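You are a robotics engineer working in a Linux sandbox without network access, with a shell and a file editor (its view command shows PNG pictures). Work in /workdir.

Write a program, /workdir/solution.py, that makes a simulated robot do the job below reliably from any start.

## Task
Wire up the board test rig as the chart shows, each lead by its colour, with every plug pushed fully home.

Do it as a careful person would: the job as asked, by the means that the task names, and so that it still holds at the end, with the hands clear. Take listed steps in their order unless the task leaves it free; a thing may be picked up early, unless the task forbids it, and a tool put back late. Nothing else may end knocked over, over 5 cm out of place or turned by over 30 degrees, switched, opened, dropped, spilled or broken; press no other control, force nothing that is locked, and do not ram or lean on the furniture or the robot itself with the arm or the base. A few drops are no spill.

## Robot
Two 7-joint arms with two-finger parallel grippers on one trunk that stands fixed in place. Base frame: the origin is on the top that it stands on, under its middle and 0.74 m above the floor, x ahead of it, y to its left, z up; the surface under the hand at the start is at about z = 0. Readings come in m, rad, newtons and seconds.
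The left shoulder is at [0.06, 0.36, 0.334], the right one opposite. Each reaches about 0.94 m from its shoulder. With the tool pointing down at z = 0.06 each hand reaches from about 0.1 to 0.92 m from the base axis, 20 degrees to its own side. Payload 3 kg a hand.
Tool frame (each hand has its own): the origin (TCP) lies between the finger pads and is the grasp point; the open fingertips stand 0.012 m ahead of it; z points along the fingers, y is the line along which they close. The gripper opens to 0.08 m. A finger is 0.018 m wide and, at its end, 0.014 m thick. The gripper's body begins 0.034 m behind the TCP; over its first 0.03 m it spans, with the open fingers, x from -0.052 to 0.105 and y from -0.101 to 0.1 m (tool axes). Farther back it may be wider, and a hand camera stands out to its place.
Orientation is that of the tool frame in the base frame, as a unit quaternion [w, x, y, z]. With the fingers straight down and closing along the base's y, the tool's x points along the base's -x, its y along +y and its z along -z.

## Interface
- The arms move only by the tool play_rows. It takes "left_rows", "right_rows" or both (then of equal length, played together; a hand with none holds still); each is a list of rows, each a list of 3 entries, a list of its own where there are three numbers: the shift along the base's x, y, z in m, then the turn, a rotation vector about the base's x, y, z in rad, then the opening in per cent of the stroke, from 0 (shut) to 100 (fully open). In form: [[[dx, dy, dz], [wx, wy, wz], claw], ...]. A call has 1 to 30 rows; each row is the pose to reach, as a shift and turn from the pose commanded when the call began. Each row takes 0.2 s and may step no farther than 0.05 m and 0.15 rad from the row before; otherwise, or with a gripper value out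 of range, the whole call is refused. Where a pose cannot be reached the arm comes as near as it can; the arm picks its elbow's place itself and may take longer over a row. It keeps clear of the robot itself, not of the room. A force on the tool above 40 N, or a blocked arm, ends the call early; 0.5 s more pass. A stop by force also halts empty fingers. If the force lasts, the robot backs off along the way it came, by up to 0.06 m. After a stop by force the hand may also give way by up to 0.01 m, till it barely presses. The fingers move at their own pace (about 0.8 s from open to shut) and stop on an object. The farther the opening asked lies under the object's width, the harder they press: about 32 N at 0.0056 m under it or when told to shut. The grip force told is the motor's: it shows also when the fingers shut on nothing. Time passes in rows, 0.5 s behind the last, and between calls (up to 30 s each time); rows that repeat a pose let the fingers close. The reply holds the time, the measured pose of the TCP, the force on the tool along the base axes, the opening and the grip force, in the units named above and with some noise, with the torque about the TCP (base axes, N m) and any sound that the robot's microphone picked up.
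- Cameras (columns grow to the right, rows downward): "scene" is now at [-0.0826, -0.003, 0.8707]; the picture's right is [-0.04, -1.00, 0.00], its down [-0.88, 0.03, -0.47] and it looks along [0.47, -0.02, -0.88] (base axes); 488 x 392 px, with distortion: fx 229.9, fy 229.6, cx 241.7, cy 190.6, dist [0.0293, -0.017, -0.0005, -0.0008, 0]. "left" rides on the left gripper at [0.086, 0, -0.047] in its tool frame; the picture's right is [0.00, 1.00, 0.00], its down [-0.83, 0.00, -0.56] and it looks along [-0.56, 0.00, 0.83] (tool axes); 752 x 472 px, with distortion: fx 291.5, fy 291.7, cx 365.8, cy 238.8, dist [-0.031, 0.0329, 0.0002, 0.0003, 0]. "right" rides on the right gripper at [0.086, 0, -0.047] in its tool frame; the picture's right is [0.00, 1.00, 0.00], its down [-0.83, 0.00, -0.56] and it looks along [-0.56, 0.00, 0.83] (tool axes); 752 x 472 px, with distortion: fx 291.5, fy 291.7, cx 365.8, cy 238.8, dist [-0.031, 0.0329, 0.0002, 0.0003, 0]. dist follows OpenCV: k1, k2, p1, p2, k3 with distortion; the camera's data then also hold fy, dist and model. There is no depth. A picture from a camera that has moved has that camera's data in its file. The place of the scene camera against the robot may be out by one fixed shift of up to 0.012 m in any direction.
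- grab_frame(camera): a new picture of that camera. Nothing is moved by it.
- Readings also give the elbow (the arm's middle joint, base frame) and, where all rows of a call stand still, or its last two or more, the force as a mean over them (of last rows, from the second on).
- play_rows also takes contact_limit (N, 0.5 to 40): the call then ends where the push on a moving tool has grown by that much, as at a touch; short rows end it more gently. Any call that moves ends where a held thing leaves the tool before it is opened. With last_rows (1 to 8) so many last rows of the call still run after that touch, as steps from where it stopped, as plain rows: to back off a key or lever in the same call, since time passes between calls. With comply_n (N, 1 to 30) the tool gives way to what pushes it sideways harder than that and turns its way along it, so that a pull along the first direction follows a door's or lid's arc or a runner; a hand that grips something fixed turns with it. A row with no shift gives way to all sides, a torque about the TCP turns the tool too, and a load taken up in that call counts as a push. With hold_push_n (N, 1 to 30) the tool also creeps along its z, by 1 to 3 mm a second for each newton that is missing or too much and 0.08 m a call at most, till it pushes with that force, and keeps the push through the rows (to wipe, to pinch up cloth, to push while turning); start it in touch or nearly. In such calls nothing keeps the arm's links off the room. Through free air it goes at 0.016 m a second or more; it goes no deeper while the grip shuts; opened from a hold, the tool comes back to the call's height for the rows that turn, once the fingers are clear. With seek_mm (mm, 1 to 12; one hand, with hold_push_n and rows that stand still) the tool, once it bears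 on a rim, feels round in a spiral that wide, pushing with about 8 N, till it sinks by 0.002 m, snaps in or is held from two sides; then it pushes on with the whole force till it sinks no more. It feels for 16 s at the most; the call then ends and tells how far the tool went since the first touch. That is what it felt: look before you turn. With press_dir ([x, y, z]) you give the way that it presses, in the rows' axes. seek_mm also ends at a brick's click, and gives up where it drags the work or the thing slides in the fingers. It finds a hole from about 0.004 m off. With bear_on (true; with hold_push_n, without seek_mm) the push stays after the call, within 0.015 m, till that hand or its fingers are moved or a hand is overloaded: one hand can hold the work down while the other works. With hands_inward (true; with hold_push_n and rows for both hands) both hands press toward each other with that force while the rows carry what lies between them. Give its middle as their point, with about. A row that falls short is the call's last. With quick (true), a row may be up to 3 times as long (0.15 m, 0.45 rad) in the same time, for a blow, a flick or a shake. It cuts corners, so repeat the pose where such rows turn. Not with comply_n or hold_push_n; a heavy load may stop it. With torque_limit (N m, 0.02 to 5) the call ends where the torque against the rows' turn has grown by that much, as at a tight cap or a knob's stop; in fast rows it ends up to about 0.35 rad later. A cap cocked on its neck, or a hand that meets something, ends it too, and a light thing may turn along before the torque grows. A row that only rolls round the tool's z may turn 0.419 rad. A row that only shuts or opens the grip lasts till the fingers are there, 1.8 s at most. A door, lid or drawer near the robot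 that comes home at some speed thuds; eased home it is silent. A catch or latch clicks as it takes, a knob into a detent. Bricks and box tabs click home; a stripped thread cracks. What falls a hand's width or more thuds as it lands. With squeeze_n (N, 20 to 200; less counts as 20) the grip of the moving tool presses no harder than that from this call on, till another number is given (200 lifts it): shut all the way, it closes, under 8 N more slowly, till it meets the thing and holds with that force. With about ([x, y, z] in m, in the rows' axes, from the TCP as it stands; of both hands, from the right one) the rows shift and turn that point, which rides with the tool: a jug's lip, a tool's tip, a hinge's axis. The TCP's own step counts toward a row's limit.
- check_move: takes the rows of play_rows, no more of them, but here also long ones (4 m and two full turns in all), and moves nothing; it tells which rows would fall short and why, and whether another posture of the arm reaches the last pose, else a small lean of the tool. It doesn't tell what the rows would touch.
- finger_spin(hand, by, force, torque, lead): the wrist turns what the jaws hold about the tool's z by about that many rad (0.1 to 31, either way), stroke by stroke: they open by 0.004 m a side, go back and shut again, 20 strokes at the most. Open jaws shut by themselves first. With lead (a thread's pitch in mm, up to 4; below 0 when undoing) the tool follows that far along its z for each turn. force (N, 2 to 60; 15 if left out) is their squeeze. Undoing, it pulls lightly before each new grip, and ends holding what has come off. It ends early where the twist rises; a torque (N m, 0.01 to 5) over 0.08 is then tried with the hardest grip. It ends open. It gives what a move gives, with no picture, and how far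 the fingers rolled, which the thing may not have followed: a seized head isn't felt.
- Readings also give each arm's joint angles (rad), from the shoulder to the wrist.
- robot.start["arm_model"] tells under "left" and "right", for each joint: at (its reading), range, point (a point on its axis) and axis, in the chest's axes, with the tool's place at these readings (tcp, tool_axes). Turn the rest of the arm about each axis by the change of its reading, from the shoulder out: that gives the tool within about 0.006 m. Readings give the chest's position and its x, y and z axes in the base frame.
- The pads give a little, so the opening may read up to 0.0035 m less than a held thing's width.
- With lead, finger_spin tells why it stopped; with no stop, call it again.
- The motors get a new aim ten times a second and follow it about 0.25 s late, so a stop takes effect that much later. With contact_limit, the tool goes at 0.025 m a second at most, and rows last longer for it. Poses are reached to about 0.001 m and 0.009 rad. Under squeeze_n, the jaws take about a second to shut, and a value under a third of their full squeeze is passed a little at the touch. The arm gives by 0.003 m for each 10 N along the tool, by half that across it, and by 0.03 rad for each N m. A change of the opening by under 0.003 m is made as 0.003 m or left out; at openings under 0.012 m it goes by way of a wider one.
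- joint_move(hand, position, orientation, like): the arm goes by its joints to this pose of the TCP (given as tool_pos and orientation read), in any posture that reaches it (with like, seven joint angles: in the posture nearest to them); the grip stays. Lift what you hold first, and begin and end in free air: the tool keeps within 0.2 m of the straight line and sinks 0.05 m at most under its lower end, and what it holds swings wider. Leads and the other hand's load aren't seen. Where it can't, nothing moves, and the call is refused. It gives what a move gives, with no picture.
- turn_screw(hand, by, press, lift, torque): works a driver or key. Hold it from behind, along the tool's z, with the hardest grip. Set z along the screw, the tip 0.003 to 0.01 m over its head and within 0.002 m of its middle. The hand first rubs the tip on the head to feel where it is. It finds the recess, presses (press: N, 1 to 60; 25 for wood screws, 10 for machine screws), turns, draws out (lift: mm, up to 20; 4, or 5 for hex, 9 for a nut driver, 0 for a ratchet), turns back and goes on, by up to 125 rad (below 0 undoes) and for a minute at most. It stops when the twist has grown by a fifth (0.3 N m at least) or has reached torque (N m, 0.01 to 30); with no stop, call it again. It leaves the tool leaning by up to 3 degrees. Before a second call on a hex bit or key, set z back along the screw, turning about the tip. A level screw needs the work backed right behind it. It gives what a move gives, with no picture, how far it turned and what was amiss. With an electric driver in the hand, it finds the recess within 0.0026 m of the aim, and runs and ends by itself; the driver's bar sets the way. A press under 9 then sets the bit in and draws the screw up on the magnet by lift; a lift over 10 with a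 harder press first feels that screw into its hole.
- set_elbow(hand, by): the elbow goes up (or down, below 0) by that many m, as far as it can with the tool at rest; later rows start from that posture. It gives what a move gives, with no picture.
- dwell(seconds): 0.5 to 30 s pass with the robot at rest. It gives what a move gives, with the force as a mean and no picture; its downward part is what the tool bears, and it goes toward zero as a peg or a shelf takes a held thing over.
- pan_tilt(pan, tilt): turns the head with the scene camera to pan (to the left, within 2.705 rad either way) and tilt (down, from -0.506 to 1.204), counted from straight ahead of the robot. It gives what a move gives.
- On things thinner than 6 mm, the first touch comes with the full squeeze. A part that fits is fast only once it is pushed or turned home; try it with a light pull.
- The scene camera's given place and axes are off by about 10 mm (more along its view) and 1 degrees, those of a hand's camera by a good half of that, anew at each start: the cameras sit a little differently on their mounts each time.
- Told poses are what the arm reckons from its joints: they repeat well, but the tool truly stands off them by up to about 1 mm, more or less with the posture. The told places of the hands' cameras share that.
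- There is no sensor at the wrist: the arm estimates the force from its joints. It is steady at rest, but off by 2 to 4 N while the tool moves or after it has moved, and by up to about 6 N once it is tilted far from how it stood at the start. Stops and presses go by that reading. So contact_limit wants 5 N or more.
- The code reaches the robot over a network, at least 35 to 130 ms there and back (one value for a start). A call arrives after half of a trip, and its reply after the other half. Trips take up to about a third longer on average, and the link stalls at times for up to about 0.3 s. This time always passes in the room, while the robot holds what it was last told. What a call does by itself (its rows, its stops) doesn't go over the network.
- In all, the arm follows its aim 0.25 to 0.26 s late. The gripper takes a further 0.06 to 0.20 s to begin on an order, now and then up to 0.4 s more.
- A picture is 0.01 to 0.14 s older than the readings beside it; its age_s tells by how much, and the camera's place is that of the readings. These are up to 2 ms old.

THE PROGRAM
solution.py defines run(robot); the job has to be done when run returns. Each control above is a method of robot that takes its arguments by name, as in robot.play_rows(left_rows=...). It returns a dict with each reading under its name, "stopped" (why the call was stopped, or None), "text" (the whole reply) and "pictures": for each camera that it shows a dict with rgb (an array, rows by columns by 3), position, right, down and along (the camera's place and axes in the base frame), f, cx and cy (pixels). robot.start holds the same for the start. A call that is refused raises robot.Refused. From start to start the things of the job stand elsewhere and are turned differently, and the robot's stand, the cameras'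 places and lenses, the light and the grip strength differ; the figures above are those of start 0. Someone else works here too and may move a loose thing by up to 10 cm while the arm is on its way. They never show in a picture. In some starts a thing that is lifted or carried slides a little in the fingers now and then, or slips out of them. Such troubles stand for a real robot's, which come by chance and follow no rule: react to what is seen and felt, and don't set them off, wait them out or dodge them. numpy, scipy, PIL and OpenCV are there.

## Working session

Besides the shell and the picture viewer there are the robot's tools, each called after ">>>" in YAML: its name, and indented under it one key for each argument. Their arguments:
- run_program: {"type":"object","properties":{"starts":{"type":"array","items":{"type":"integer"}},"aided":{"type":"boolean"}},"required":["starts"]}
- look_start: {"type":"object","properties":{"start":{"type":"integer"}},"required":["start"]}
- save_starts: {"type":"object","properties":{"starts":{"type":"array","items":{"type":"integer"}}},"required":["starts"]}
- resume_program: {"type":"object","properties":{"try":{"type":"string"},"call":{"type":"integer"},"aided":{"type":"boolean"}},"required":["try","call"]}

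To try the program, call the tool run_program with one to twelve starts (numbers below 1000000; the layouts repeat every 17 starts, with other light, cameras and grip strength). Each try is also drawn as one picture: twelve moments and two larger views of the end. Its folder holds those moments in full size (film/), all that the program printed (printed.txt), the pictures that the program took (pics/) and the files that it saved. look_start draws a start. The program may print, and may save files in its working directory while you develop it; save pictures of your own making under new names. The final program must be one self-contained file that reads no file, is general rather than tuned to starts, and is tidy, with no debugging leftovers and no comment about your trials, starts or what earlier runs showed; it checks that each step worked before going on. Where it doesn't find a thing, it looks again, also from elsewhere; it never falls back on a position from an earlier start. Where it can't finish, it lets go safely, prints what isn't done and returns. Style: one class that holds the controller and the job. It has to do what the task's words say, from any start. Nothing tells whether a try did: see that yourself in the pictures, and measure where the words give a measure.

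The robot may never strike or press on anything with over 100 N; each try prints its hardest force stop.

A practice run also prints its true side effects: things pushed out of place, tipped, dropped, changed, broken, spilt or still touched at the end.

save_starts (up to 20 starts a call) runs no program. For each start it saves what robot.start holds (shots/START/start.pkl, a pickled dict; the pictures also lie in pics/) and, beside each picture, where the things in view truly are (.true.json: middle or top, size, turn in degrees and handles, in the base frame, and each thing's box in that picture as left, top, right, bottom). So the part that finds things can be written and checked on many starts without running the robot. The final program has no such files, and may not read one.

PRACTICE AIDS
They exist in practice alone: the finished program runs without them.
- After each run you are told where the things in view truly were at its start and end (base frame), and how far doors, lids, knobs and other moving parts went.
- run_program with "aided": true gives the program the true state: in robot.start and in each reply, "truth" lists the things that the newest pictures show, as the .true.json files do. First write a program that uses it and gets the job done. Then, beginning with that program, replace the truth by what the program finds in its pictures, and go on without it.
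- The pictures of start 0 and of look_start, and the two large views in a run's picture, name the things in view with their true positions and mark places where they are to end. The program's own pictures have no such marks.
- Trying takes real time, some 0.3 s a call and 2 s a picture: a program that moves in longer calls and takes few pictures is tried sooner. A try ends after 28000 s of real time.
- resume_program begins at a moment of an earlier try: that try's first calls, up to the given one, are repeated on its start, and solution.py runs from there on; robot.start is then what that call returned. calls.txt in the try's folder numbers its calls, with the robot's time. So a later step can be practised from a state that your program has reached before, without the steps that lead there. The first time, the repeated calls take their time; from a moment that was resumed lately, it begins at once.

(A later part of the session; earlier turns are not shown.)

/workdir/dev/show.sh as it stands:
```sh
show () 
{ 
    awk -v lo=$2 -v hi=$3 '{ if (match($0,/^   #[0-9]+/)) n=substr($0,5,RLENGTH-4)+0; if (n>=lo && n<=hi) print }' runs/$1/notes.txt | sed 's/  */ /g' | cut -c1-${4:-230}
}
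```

```bash
cd /workdir; . dev/show.sh; grep -n PIC runs/035_start101/notes.txt | awk -F'#' '{split($2,a," "); printf "%s ", a[1]}'; echo; sed -n 626,730p runs/035_start101/notes.txt | sed 's/  */ /g' | cut -c1-260; cat dev/pics.py
```

```text
9 16 18 20 22 25 29 37 39 41 43 47 50 52 55 61 63 66 80 97 100 103 106 117 128 132 144 156 159 162 165 168 237 240 247 249 253 268 272 289 292 296 301 313 323 328 339 350 353 356 360 371 373 384 388 401 413 416 418 421 426 448 468 489 508 527 552 570 575 577 582 594 606 610 624 640 644 656 658 660 671 676 691 704 706 708 710 712 714 716 718 720 727 730 734 742 762 766 779 791 795 808 821 823 825 827 829 831 833 835 837 844 846 848 
= next_action (yellow, None, False)
> locate (yellow)
 #417 joint r t850 -> [443.9 27. 149.7] F [-1.5 -1. -1.6] g20.9 q [ 1.8 0.8 -1.2 2. 1. 1.4 0.1] 
 #418 PIC
= look_down <yellow [370.1 17.9 6.8] yaw -61 c1.63> <yellow [388.6 30.8 7.3] yaw -8 c1.63>
= locate <yellow [370.1 17.9 6.8] yaw -61 c1.63> <yellow [388.6 30.8 7.3] yaw -8 c1.63>
= laying_pose (0.464, [349.2 -17.1 12.3] e[180. 0. 180.])
= laying_pose (0.954, [339.1 65.7 13.2] e[180. 0. 180.])
= laying_pose (0.507, [349.2 -17.1 13.8] e[180. 11.5 180. ])
= laying_pose (0.905, [339.1 65.7 13.2] e[180. 0. 180.])
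> carry_out (FETCH r <yellow [388.6 30.8 7.3] yaw -8 c1.63> >66 <at [-14. 0.] yaw 0.3 tilt 0.00 b0 l3 h0> land None cost -2.0)
> approach (<yellow [388.6 30.8 7.3] yaw -8 c1.63>, <at [-14. 0.] yaw 0.3 tilt 0.00 b0 l3 h0>)
 #419 joint r t856 -> [388.4 30.5 134.8] F [0.4 0.8 1.4] g20.9 q [ 2.1 0.6 -1.2 2.3 0.9 0.8 0.1] 
 #420 play_ r t858 [ 0.2 0.3 -75.6] -> [389.2 31.2 59.3] F [ 0.1 -0.5 0.1] g26.7 q 
 #421 PIC
= fit [402.5 28.7 7.3] e[-2.4 -0. -8.4] -> [402.1 27.3 7.9] e[ -4.7 0.1 -15.5] 50/63
 #422 play_ r t859 [ -0.6 -0.1 -26.8] -> [388.4 30.7 32.7] F [0.7 1.1 1.5] g26.7 q 
= approach [388.6 31.1 13.2] e[-180. 0. -178.3]
 truth [(array([390., 30., 8.]), -40.0, 85), (array([371., 16., 6.]), 106.0, 90)]
 #423 play_ r t861 [ 0.2 0.4 -19.5] -> [389.3 31.1 23.4] F [-1.3 0. 1. ] g26.7 q STOP stopped in row 7 (right hand): the force on the tool changed by as much as was asked; the commanded pose now lies on the row's lin 
!! carry_out RuntimeError('something lies under the hand')
PRINT Trouble: something lies under the hand
> let_go ()
 #424 play_ r t871 [ 0. 0. 226.6] -> [388.3 31.7 249.9] F [-0.4 2.1 -3.1] g26.7 q [ 2.4 0.5 -1.6 2.3 0.6 1. 0.4] 
> locate (yellow)
 #425 joint r t873 -> [443.8 24.2 150.2] F [-3. 0.9 0.8] g26.7 q [ 1.7 0.7 -1.1 2. 0.9 1.3 0.2] 
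 #426 PIC
= look_down <yellow [369.8 18. 6.8] yaw -61 c1.62> <yellow [388.3 31.3 7.5] yaw -11 c1.53>
= locate <yellow [369.8 18. 6.8] yaw -61 c1.62> <yellow [388.3 31.3 7.5] yaw -11 c1.53>
= laying_pose (0.464, [349.2 -17. 12.3] e[180. 0. 180.])
= laying_pose (1.055, [329.1 66.3 17. ] e[180. 11.5 180. ])
= laying_pose (0.507, [349.2 -17. 13.8] e[180. 11.5 180. ])
= laying_pose (0.912, [329.1 66.3 17. ] e[180. 11.5 180. ])
> carry_out (FETCH r <yellow [369.8 18. 6.8] yaw -61 c1.62> >-17 <at [-43.6 -2.6] yaw 0.3 tilt 0.20 b0 l32 h0> land None cost -0.2)
> approach (<yellow [369.8 18. 6.8] yaw -61 c1.62>, <at [-43.6 -2.6] yaw 0.3 tilt 0.20 b0 l32 h0>)
 #427 joint r t879 -> [366. 39.7 137.1] F [ 1.7 -0.1 -0.8] g26.7 q [ 1.9 0.4 -0.9 2.4 0.3 0.6 1.4] 
 #428 joint r t880 -> [353.2 42.2 134.6] F [-0.7 0. 0.4] g26.7 q [ 2. 0.4 -1. 2.4 0.2 0.6 1.7] 
 #429 play_ r t882 [ -0.1 0.5 -74.8] -> [353.1 43.3 59.6] F [-3.1 -1.2 1.5] g15.8 q 
 #430 play_ r t883 [ 0. -0.6 -25.6] -> [352.9 42.6 34.7] F [-0.7 0.4 3.2] g15.8 q 
= approach [353.1 42.7 13.8] e[180. 11.5 134.2]
 truth [(array([390., 31., 7.]), -43.0, 85), (array([370., 16., 6.]), 107.0, 90)]
 #431 play_ r t886 [ 0.2 0.1 -20.9] -> [353.2 42.5 14.1] F [-3.2 -0.3 2.9] g15.7 q 
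 #432 play_ r t888 [0. 0. 0.] -> [353.1 42.7 14.5] F [-3.2 -0.2 3.6] g4.8 q 
 #433 play_ r t892 [ 0. 0. 80.5] -> [353.4 42.9 94.2] F [-1.1 -1.5 -2.1] g4.6 q [ 1.9 0.5 -0.8 2.4 0.3 0.5 1.6] 
> lay_down (FETCH r <yellow [369.8 18. 6.8] yaw -61 c1.62> >-17 <at [-43.6 -2.6] yaw 0.3 tilt 0.20 b0 l32 h0> land None cost -0.2)
= laying_pose (0.507, [349.2 -17. 13.8] e[180. 11.5 180. ])
 #434 play_ r t894 [ 8.6 -20. 0.3] -> [361.7 22.8 94.7] F [-1.6 0.6 -1.6] g4.6 q [ 1.8 0.4 -0.8 2.4 0.3 0.4 1.4] 
 #435 play_ r t896 [ 8.9 -19.8 0. ] -> [370.9 3. 94.6] F [-1.7 1.7 0.2] g4.6 q [ 1.7 0.4 -0.8 2.5 0.2 0.3 1.1] 
 #436 play_ r t897 [ 8.3 -20. 0.4] -> [379.2 -17.2 95.1] F [-1.5 2. 0.5] g4.6 q [ 1.6 0.3 -0.7 2.6 0.1 0.2 0.8] 
 #437 play_ r t899 [ 0. 0.2 -41.3] -> [378.8 -16.7 53.9] F [-0.5 -0.5 0.5] g4.6 q 
 #438 play_ r t901 [-29.6 -0.3 -40.1] -> [350.5 -17.3 14.6] F [1.8 0.3 3.3] g4.6 q 
 #439 play_ r t903 [0. 0. 0.] -> [349.8 -16.9 14.2] F [-0.2 0.8 2.1] g14.6 q 
 #440 play_ r t907 [ 0. 0. 80.8] -> [349.7 -17. 94.2] F [-1.2 0.4 -1. ] g14.6 q [ 1.8 0.3 -0.8 2.6 0.1 0.2 0.9] 
 #441 play_ r t908 [0. 0. 0.] -> [349.7 -17.1 94. ] F [-1.1 0.4 -1. ] g0.0 q 
 #442 play_ r t910 [0. 0. 0.] -> [349.7 -17.1 94. ] F [-1. 0.4 -1. ] g15.0 q 
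 #443 play_ r t917 [ 0. 0. 156.] -> [349.6 -17.5 250.7] F [-0.8 -0.4 -2.8] g15.0 q [ 1.9 -0.4 -1. 2.6 -0.7 0.8 1.4] 
 #444 joint r t919 -> [350. -17.2 251.1] F [-1.3 0.4 2. ] g15.0 q [ 1.1 -0.2 -0.2 2.6 -0.3 0.7 1.1] 
 #445 play_ r t926 [ 0. 0. 168.9] -> [349.4 -17.9 419.4] F [-1.3 0.7 -2.6] g15.0 q [ 1.1 -0.4 -0.1 2.3 -0.2 1.1 1.1] 
> locate (yellow)
 #446 joint r t928 -> [420.7 1.5 217. ] F [-1. 0.2 3.1] g15.0 q [ 1. 0.1 -0.2 2.2 0.2 1. 0.6] 
 #447 joint r t929 -> [444.3 7.4 150.3] F [-0.3 1. 1.8] g15.0 q [ 1.2 0.4 -0.5 2.1 0.5 1.1 0.4] 
 #448 PIC
= look_down <yellow [381.1 2. 7.1] yaw 42 c1.73> <yellow [383.1 -19.4 6.6] yaw -4 c1.64>
= locate <yellow [381.1 2. 7.1] yaw 42 c1.73> <yellow [383.1 -19.4 6.6] yaw -4 c1.64>
= laying_pose (0.376, [339.2 30. 12.3] e[180. 0. 180.])
= laying_pose (0.342, [339.3 -47.4 12.3] e[180. 0. 180.])
= laying_pose (0.364, [339.2 30. 12.3] e[180. 0. 180.])
= laying_pose (0.345, [339.3 -47.4 12.3] e[180. 0. 180.])
> carry_out (FETCH r <yellow [383.1 -19.4 6.6] yaw -4 c1.64> >-47 <at [-53.9 -1. ] yaw -0.0 tilt 0.00 b0 l0 h0> land None cost -1.5)
> approach (<yellow [383.1 -19.4 6.6] yaw -4 c1.64>, <at [-53.9 -1. ] yaw -0.0 tilt 0.00 b0 l0 h0>)
 #449 joint r t934 -> [343. -17.4 134.7] F [-0.6 0.5 1.3] g15.0 q [ 1.1 0.1 -0.2 2.6 0. 0.5 1. ] 
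 #450 play_ r t936 [ 0.2 -0.2 -76.4] -> [344. -18. 58.8] F [-0.9 -0.2 2.2] g15.0 q 
 #451 play_ r t937 [ -0.8 0.4 -26.3] -> [342.6 -17.6 32.1] F [-1.6 -0.2 0.7] g15.0 q 
= approach [343.2 -17.6 12.3] e[-180. 0. 174.5]
 truth [(array([382., 3., 7.]), -1.0, 85), (array([385., -20., 6.]), 151.0, 90)]
 #452 play_ r t940 [ 0.6 -0. -19.8] -> [343.7 -17.5 12.3] F [-1.7 -0.6 2. ] g15.0 q 
 #453 play_ r t942 [0. 0. 0.] -> [343.7 -17.5 12.4] F [-2.1 -0.5 1.6] g3.1 q 
 #454 play_ r t946 [ 0. 0. 82.6] -> [343.2 -17.4 95.2] F [-2.3 0.1 -2.9] g3.1 q [ 1.1 0.2 -0.2 2.6 0.1 0.4 0.9] 
> lay_down (FETCH r <yellow [383.1 -19.4 6.6] yaw -4 c1.64> >-47 <at [-53.9 -1. ] yaw -0.0 tilt 0.00 b0 l0 h0> land None cost -1.5)
= laying_pose (0.345, [339.3 -47.4 12.3] e[180. 0. 180.])
 #455 play_ r t948 [ 24. -20. -0.1] -> [367.8 -36.9 94.8] F [-3.1 0.7 -0.7] g3.1 q [ 1. 0.2 -0.2 2.6 0.1 0.4 0.8] 
 #456 play_ r t950 [ 11.5 -10.5 0.2] -> [378.8 -48.4 94.9] F [-1.2 2.2 -0.3] g3.1 q [ 1. 0.2 -0.2 2.6 0.1 0.4 0.7] 
 #457 play_ r t951 [ 0.5 1. -42.6] -> [379.8 -46.6 52.6] F [-1.6 -0.7 0.6] g3.1 q 
 #458 play_ r t954 [-40.5 -0.8 -40.3] -> [338.8 -47.5 12.7] F [ 0.6 -1. 1.3] g3.1 q 
 #459 play_ r t955 [0. 0. 0.] -> [338.8 -47.6 12.7] F [ 0.6 -1.1 1.1] g15.1 q 
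 #460 play_ r t959 [ 0. 0. 82.3] -> [339. -47.6 94.9] F [-1.3 1.1 -0.1] g15.1 q [ 1.1 0.1 -0.2 2.7 0.1 0.3 0.8] 
 #461 play_ r t961 [0. 0. 0.] -> [339. -47.6 94.9] F [-1.2 1.1 -0. ] g0.0 q 
 #462 play_ r t963 [0. 0. 0.] -> [339. -47.6 94.9] F [-1.2 1.2 -0. ] g15.0 q 
 #463 play_ r t970 [ 0. 0. 155.1] -> [338.6 -48.3 249.9] F [-1.6 0. -1.3] g15.0 q [ 1. -0.3 -0.2 2.6 -0.1 0.8 0.9] 
 #464 joint r t971 -> [338.7 -48.1 249.8] F [-2. -2.3 -0.1] g15.0 q [ 0.8 -0.3 0.1 2.6 0. 0.8 0.8] 
 #465 play_ r t979 [ 0. 0. 170.2] -> [338.8 -48.4 420.3] F [-2.2 1. -1.7] g15.0 q [ 0.8 -0.4 0.1 2.3 0. 1.3 0.8] 
> locate (yellow)
 #466 joint r t981 -> [404.7 -32.1 251. ] F [-1.9 -0.8 0.1] g15.0 q [ 1.2 -0. -0.5 2.3 0.1 1. 0.6] 
 #467 joint r t982 -> [444.5 -22.1 149.8] F [-1.6 -0.2 1.6] g15.0 q [ 1.2 0.4 -0.6 2.1 0.5 1.1 0.4] 
 #468 PIC
= look_down <yellow [377.1 -28.1 7.6] yaw 38 c1.71> <yellow [378.4 -48.8 6.4] yaw -1 c1.63>
= locate <yellow [377.1 -28.1 7.6] yaw 38 c1.71> <yellow [378.4 -48.8 6.4] yaw -1 c1.63>
= laying_pose (0.342, [379.2 -0.1 17. ] e[180. 22.9 180. ])
= laying_pose (0.342, [339.3 -76.8 12.3] e[180. 0. 180.])
= laying_pose (0.342, [379.2 -0.1 17. ] e[180. 22.9 180. ])
= laying_pose (0.354, [339.3 -76.8 12.3] e[180. 0. 180.])
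> carry_out (FETCH r <yellow [378.4 -48.8 6.4] yaw -1 c1.63> >-77 <at [-54. -0.6] yaw 0.1 tilt 0.00 b0 l0 h0> land None cost -1.4)
> approach (<yellow [378.4 -48.8 6.4] yaw -1 c1.63>, <at [-54. -0.6] yaw 0.1 tilt 0.00 b0 l0 h0>)
 #469 joint r t987 -> [409.3 -30.5 145. ] F [0.3 1. 0.3] g15.0 q [ 1.6 0.3 -0.9 2.3 0.5 0.9 0.3] 
 #470 joint r t988 -> [373.8 -40.2 140.3] F [-1.4 -0.8 0.8] g15.0 q [ 2.1 0.4 -1.3 2.5 0.7 0.8 0.2] 
import sys; sys.path.insert(0,'/workdir/dev')
from viz import *
D=load(sys.argv[1]); ims=[]
for n in map(int,sys.argv[2:]):
    im=getview(D,n).rgb.copy(); im=np.clip(im*(120/np.median(im)),0,255).astype(np.uint8); cv2.putText(im,str(n),(5,25),0,.8,(255,0,255),2); ims.append(im)
sheet(ims,2)
```

```bash
cd /workdir; python3 dev/pics.py 035_start101 418 448 468 552 && cp /tmp/m.png /tmp/m1.png; grep -nE 'PIC|^= look_down|^> carry' runs/035_start91/notes.txt | sed -n '/715:/,$p' | head -0; awk 'NR>=715 && NR<=985' runs/035_start91/notes.txt | grep -E 'PIC|^= look_down' | cut -c1-200
```

```text
   #452 PIC
= look_down <white [332.9 127.3   4.7] yaw 92 c1.59> <white [351.7 122.9   5.1] yaw 80 c1.54>
   #454 PIC
= look_down <white [332.8 126.1   4.2] yaw 92 c1.61>
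   #479 PIC
= look_down <white [321.2 128.    5.2] yaw 1 c1.78> <white [316.  107.8   4.6] yaw -19 c1.63>
   #499 PIC
= look_down <white [352.9  85.8   5.8] yaw 5 c1.70> <white [348.3  64.1   5.4] yaw -23 c1.59>
   #519 PIC
= look_down <white [370.7  40.9   5.9] yaw 7 c1.77> <white [365.1  16.6   4.8] yaw -37 c1.64>
   #539 PIC
= look_down <white [349.3  73.4   5.9] yaw 12 c1.77> <white [349.3  49.4   4.3] yaw -25 c1.68>
   #559 PIC
= look_down <white [339.7 104.9   6. ] yaw 14 c1.75> <white [340.8  80.8   4.5] yaw -25 c1.69>
   #579 PIC
= look_down <white [321.5 135.1   6. ] yaw 14 c1.74> <white [323.  111.2   4.3] yaw -26 c1.70>
   #598 PIC
= look_down <white [319.3 164.    5.8] yaw 16 c1.77> <white [320.5 139.7   4.3] yaw -24 c1.70>
```

View /tmp/m1.png

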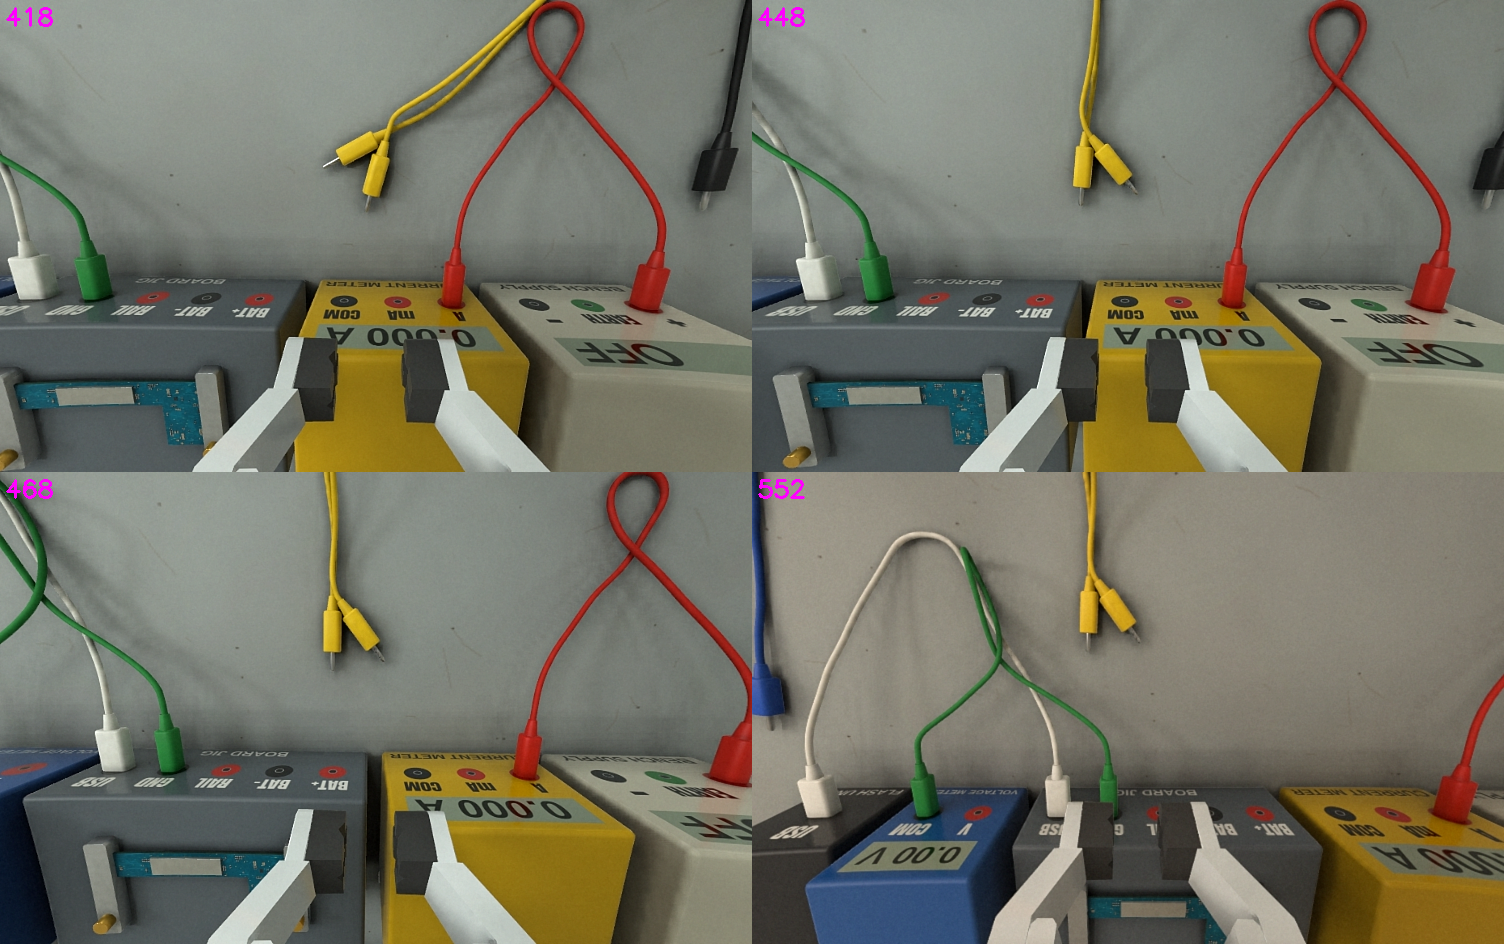

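```bash
cd /workdir; sed -n '800,884p' runs/035_start99/notes.txt | sed 's/  */ /g' | cut -c1-250
```

```text
 #549 REFUSED joint_move it found no way there; nothing moved [ 296.2 -210.1 438.8] [ 0.6 0.2 0.7 1.7 -0.3 1.3 1.4]
 #550 joint l t1075 -> [ 499. -168.8 400.3] F [-0.6 1.6 -0.8] g15.0 q [ 0.1 0.8 1.3 1.3 -0.8 1.6 1.3] 
 #551 joint l t1078 -> [ 505.3 -137.5 424.1] F [-0.9 0.5 0.1] g15.0 q [ 0.4 0.4 0.6 1.4 -0.2 1.4 1. ] 
 #552 joint l t1082 -> [524.4 -43.8 495.5] F [ 0.2 1.3 -0.7] g15.0 q [ 1.7 0.2 -1. 1.6 0. 1.3 0.7] 
 #553 joint l t1084 -> [542.8 49.1 566.1] F [ 0.8 0.9 -1.8] g15.0 q [ 2.1 0.7 -1.9 1.6 0.6 1.4 0.2] 
 #554 joint l t1085 -> [599.9 330.5 779.9] F [ 0.7 0.2 -1.7] g15.0 q [ 2.1 0.4 -2.3 1.4 0.4 1.3 -0.2] 
 #555 joint r t1088 -> [ 462. -229.2 449.4] F [-0.2 -0.4 0.6] g20.9 q [ 2.2 1. -2.3 2.3 0.8 1.5 -0.3] 
 #556 joint r t1089 -> [ 419.9 -198.9 350. ] F [-1. -1.2 0.4] g20.9 q [ 2.4 1. -2.2 2.5 0.8 1.4 -0.2] 
 #557 joint r t1091 -> [ 395. -238.5 149.8] F [-0.7 -0.8 1.7] g20.9 q [ 1.9 0.9 -1.6 2.5 0.9 1.3 -0.4] 
 #558 PIC
= look_down <green [ 350.6 -167.3 6.1] yaw 29 c1.96> <green [ 291.1 -103.6 5.3] yaw 49 c1.88> <yellow [ 305.9 -209.8 7.6] yaw 62 c1.83> <blue [ 344.1 -449.8 5.4] yaw -8 c1.95>
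= locate <green [ 350.6 -167.3 6.1] yaw 29 c1.96> <green [ 291.1 -103.6 5.3] yaw 49 c1.88> <yellow [ 305.9 -209.8 7.6] yaw 62 c1.83> <blue [ 344.1 -449.8 5.4] yaw -8 c1.95>
> carry_out (PLUG r <yellow [ 305.9 -209.8 7.6] yaw 62 c1.83> >current meter COM <at [-21. 0.] yaw 0.0 tilt 0.28 b0 l107 h4> land None cost 3.3)
> approach (<yellow [ 305.9 -209.8 7.6] yaw 62 c1.83>, <at [-21. 0.] yaw 0.0 tilt 0.28 b0 l107 h4>)
 #559 joint r t1094 -> [ 333.3 -223.3 140.1] F [-0.7 0.6 -0.9] g20.9 q [ 2.5 0.8 -1.8 2.9 1.3 0.9 -1.2] 
 #560 joint r t1095 -> [ 323.1 -220.7 138.4] F [-0.7 -0.3 -0.9] g20.9 q [ 2.6 0.8 -1.9 3. 1.3 0.8 -1.3] 
 #561 joint r t1098 -> [ 313. -217.8 136.8] F [ 1.2 -1.7 0.2] g20.9 q [ 2. -0.4 -1.4 2.7 2.3 -0.4 -2.7] 
 #562 joint r t1099 -> [ 302.8 -215.2 135.3] F [-0.6 -2. -0.4] g20.9 q [ 1.9 -0.4 -1.2 2.8 2.3 -0.3 -2.8] 
 #563 play_ r t1101 [ -0.2 -0.8 -71.1] -> [ 302.4 -216.1 64.3] F [-1. -1. 2.1] g20.9 q 
 #564 PIC
= fit [ 312.4 -197.4 7.5] e[-1.6 0.3 62.1] -> [ 311.7 -201.1 12.4] e[-0.7 0.5 62.3] 56/63
 #565 play_ r t1102 [ -0.4 -3.6 -29.8] -> [ 302.7 -218.7 55.4] F [-0.9 -0.6 2.1] g20.9 q 
!! approach RuntimeError('the arm fell short of its goal')
!! carry_out RuntimeError('the arm fell short of its goal')
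PRINT Trouble: the arm fell short of its goal
> let_go ()
 #566 play_ r t1109 [ 0. 0. 194.6] -> [ 302.1 -218.4 225.5] F [ 0. -0.6 -1.4] g20.9 q [ 1.3 -0.4 -0.8 2.7 2.9 -0.6 -3.4] 
> locate (yellow)
 #567 joint r t1112 -> [ 548.3 -158.1 234.4] F [-2.9 0.1 -0.6] g20.9 q [ 1.4 -0. -1. 2.5 1.8 0.4 -2.2] STOP stopped (right hand): the force on the tool passed its limit at 43 N (the readings are from after the stop); the commanded pose is 
!! locate RuntimeError('stopped (right hand): the force on the tool passed its limit at 43 N (the readings are from after the stop); the commanded pose is now the measured one')
PRINT Trouble: stopped (right hand): the force on the tool passed its limit at 43 N (the readings are from after the stop); the commanded pose is now the measured one
> let_go ()
 #568 play_ r t1113 [ 0. 0. 15.6] -> [ 548.2 -158.3 250.5] F [-2.1 0. -2. ] g20.9 q [ 1.4 -0.1 -1. 2.5 1.7 0.3 -2.1] 
> locate (yellow)
 #569 joint r t1116 -> [ 524.3 -128.7 249.9] F [-1.5 -0.4 -0.3] g20.9 q [ 2.2 0.5 -1.8 2.5 1.7 0.6 -1.7] 
 #570 joint r t1118 -> [453.9 -41.4 246.2] F [-0.4 -1.2 -0.8] g20.9 q [ 2.4 0.7 -1.7 2.5 1.3 0.8 -0.8] 
 #571 joint r t1120 -> [360.8 74.3 242.4] F [ 0.1 -0.7 -0.3] g20.9 q [ 2.3 0.6 -1.5 2.2 0.8 1.1 0.2] 
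 #572 joint r t1121 -> [313.5 132. 240.3] F [ 0. -1.3 0. ] g20.9 q [ 2. 0.5 -1.1 2. 0.7 1.3 0.6] 
 #573 PIC
= look_down <green [ 292.3 -104.5 5.2] yaw 50 c1.92> <green [ 353. -171. 5.6] yaw 47 c1.82> <yellow [ 331.4 -177.4 5.6] yaw 99 c1.02>
 #574 joint r t1124 -> [368. -74.3 180.2] F [-0.4 -0.6 0.1] g20.9 q [ 2.2 0.5 -1.5 2.4 0.8 1.2 0.1] 
 #575 joint r t1125 -> [ 394.8 -177. 150. ] F [-1.7 -0.1 -0.5] g20.9 q [ 2. 0.6 -1.5 2.5 0.8 1.1 -0.1] 
 #576 PIC
= look_down <green [ 291.4 -104.3 5.3] yaw 50 c1.92> <green [ 351.6 -168.5 7. ] yaw 33 c1.85> <yellow [ 306.3 -211. 6.1] yaw 60 c1.68>
= locate <green [ 291.4 -104.3 5.3] yaw 50 c1.92> <green [ 351.6 -168.5 7. ] yaw 33 c1.85> <yellow [ 306.3 -211. 6.1] yaw 60 c1.68>
> carry_out (PLUG r <yellow [ 306.3 -211. 6.1] yaw 60 c1.68> >current meter COM <at [-21. 0.] yaw 0.0 tilt 0.28 b0 l126 h26> land None cost 4.1)
> approach (<yellow [ 306.3 -211. 6.1] yaw 60 c1.68>, <at [-21. 0.] yaw 0.0 tilt 0.28 b0 l126 h26>)
 #577 joint r t1129 -> [ 333.7 -203.6 140.4] F [-0.2 -0.7 -0.8] g20.9 q [ 2.5 0.9 -1.8 2.9 1.3 1. -1.1] 
 #578 joint r t1130 -> [ 313.3 -212.4 137.4] F [ 0.2 -0.8 0. ] g20.9 q [ 2.7 0.8 -1.9 3. 1.5 0.9 -1.4] 
 #579 joint r t1133 -> [ 302.9 -216.3 135.4] F [-1.7 -0.6 0.3] g20.9 q [ 1.8 -0.3 -1.2 2.8 2.4 -0.3 -2.9] 
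 #580 play_ r t1136 [ -0.1 -0.8 -71.2] -> [ 302.6 -218.1 64. ] F [-0.7 0.3 0.3] g0.0 q 
 #581 PIC
= fit [ 313.3 -198.8 6.1] e[-1.7 0.3 60.2] -> [ 313.1 -199.4 11. ] e[-10.6 -1.5 60.4] 53/64
= sweep_start [0. 0. 0.]
 #582 play_ r t1137 [ 0.1 0.4 -3.5] -> [ 302.4 -218. 60.6] F [-0.9 -0.5 -0.6] g0.0 q 
 #583 play_ r t1138 [ 0.3 0.3 -32.1] -> [ 302.8 -219.1 57.3] F [-1.5 -0.8 0.3] g0.0 q 
!! approach RuntimeError('the arm fell short of its goal')
!! carry_out RuntimeError('the arm fell short of its goal')
PRINT Trouble: the arm fell short of its goal
> let_go ()
 #584 play_ r t1145 [ 0. 0. 192.7] -> [ 302.4 -218.9 227.2] F [-0.4 -0.5 -0.5] g0.0 q [ 1.3 -0.4 -0.7 2.7 2.9 -0.6 -3.4] 
> locate (yellow)
 #585 joint r t1148 -> [ 555.7 -107.3 248.9] F [-0.8 -0.4 0. ] g0.0 q [ 1.6 0.1 -1.1 2.4 1.8 0.4 -1.9] STOP stopped (right hand): the force on the tool passed its limit at 40 N (the readings are from after the stop); the commanded pose is 
!! locate RuntimeError('stopped (right hand): the force on the tool passed its limit at 40 N (the readings are from after the stop); the commanded pose is now the measured one')
PRINT Trouble: stopped (right hand): the force on the tool passed its limit at 40 N (the readings are from after the stop); the commanded pose is now the measured one
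> let_go ()
> locate (yellow)
 #586 joint r t1150 -> [530.9 -83.9 247.8] F [-0.9 -0.6 -0.8] g0.0 q [ 2.1 0.4 -1.6 2.4 1.8 0.6 -1.5] 
 #587 joint r t1152 -> [433.9 12.4 244.3] F [-1.4 0.2 -0.1] g0.0 q [ 2.4 0.7 -1.6 2.4 1.2 0.9 -0.4] 
 #588 joint r t1154 -> [361.7 83.1 241.7] F [-0.8 -0.6 -0.3] g0.0 q [ 2.3 0.5 -1.4 2.2 0.8 1.1 0.3] 
 #589 joint r t1155 -> [312.9 131.7 239.5] F [-2.2 -0.2 0.8] g0.0 q [ 2. 0.5 -1.2 2. 0.7 1.3 0.6] 
 #590 PIC
= look_down <green [ 292.3 -105. 5.2] yaw 49 c1.92> <green [ 352.9 -171.5 5.7] yaw 47 c1.84> <yellow [ 331.4 -177.5 5.6] yaw 98 c1.01>
 #591 joint r t1159 -> [367.2 -73.7 180.5] F [-1.9 -0.8 0.3] g0.0 q [ 2.2 0.5 -1.5 2.4 0.8 1.2 0.1] 
 #592 joint r t1160 -> [ 394.5 -177.3 149.7] F [-0.7 0.1 0.4] g0.0 q [ 2. 0.6 -1.5 2.5 0.8 1.1 -0.1] 
 #593 PIC
= look_down <green [ 291.5 -104.1 5.4] yaw 50 c1.92> <green [ 351.6 -168.4 7.3] yaw 32 c1.86> <yellow [ 306.3 -210.9 6.2] yaw 60 c1.70>
= locate <green [ 291.5 -104.1 5.4] yaw 50 c1.92> <green [ 351.6 -168.4 7.3] yaw 32 c1.86> <yellow [ 306.3 -210.9 6.2] yaw 60 c1.70>
= laying_pose (2.717, [ 159.4 -119.7 16.2] e[180. 0. 180.])
= laying_pose (3.409, [ 149.4 -119.7 16.2] e[180. 0. 180.])
 #594 joint r t1164 -> [ 497.2 -253.1 464.6] F [-0.4 -1.4 -0.6] g0.0 q [ 2. 1. -2.2 2.2 0.8 1.5 -0.4] 
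 #595 joint r t1166 -> [ 600.5 -329.4 780.4] F [-0.8 -1.5 -1.9] g0.0 q [ 2.1 0.3 -2.3 1.4 0.4 1.3 -0.2] 
 #596 joint l t1169 -> [461.4 229.5 449.2] F [-0.4 1.4 -1. ] g15.0 q [ 2.2 1. -2.3 2.3 0.8 1.5 -0.4] 
 #597 joint l t1170 -> [419.2 199.6 349.4] F [-0.2 2.1 0.2] g15.0 q [ 2.4 1. -2.2 2.5 0.8 1.4 -0.2] 
> carry_out (FETCH l <yellow [ 306.3 -210.9 6.2] yaw 60 c1.70> >-239 <at [10.5 25.2] yaw 2.6 tilt 0.00 b0 l98 h9> land None cost 1.5)
```

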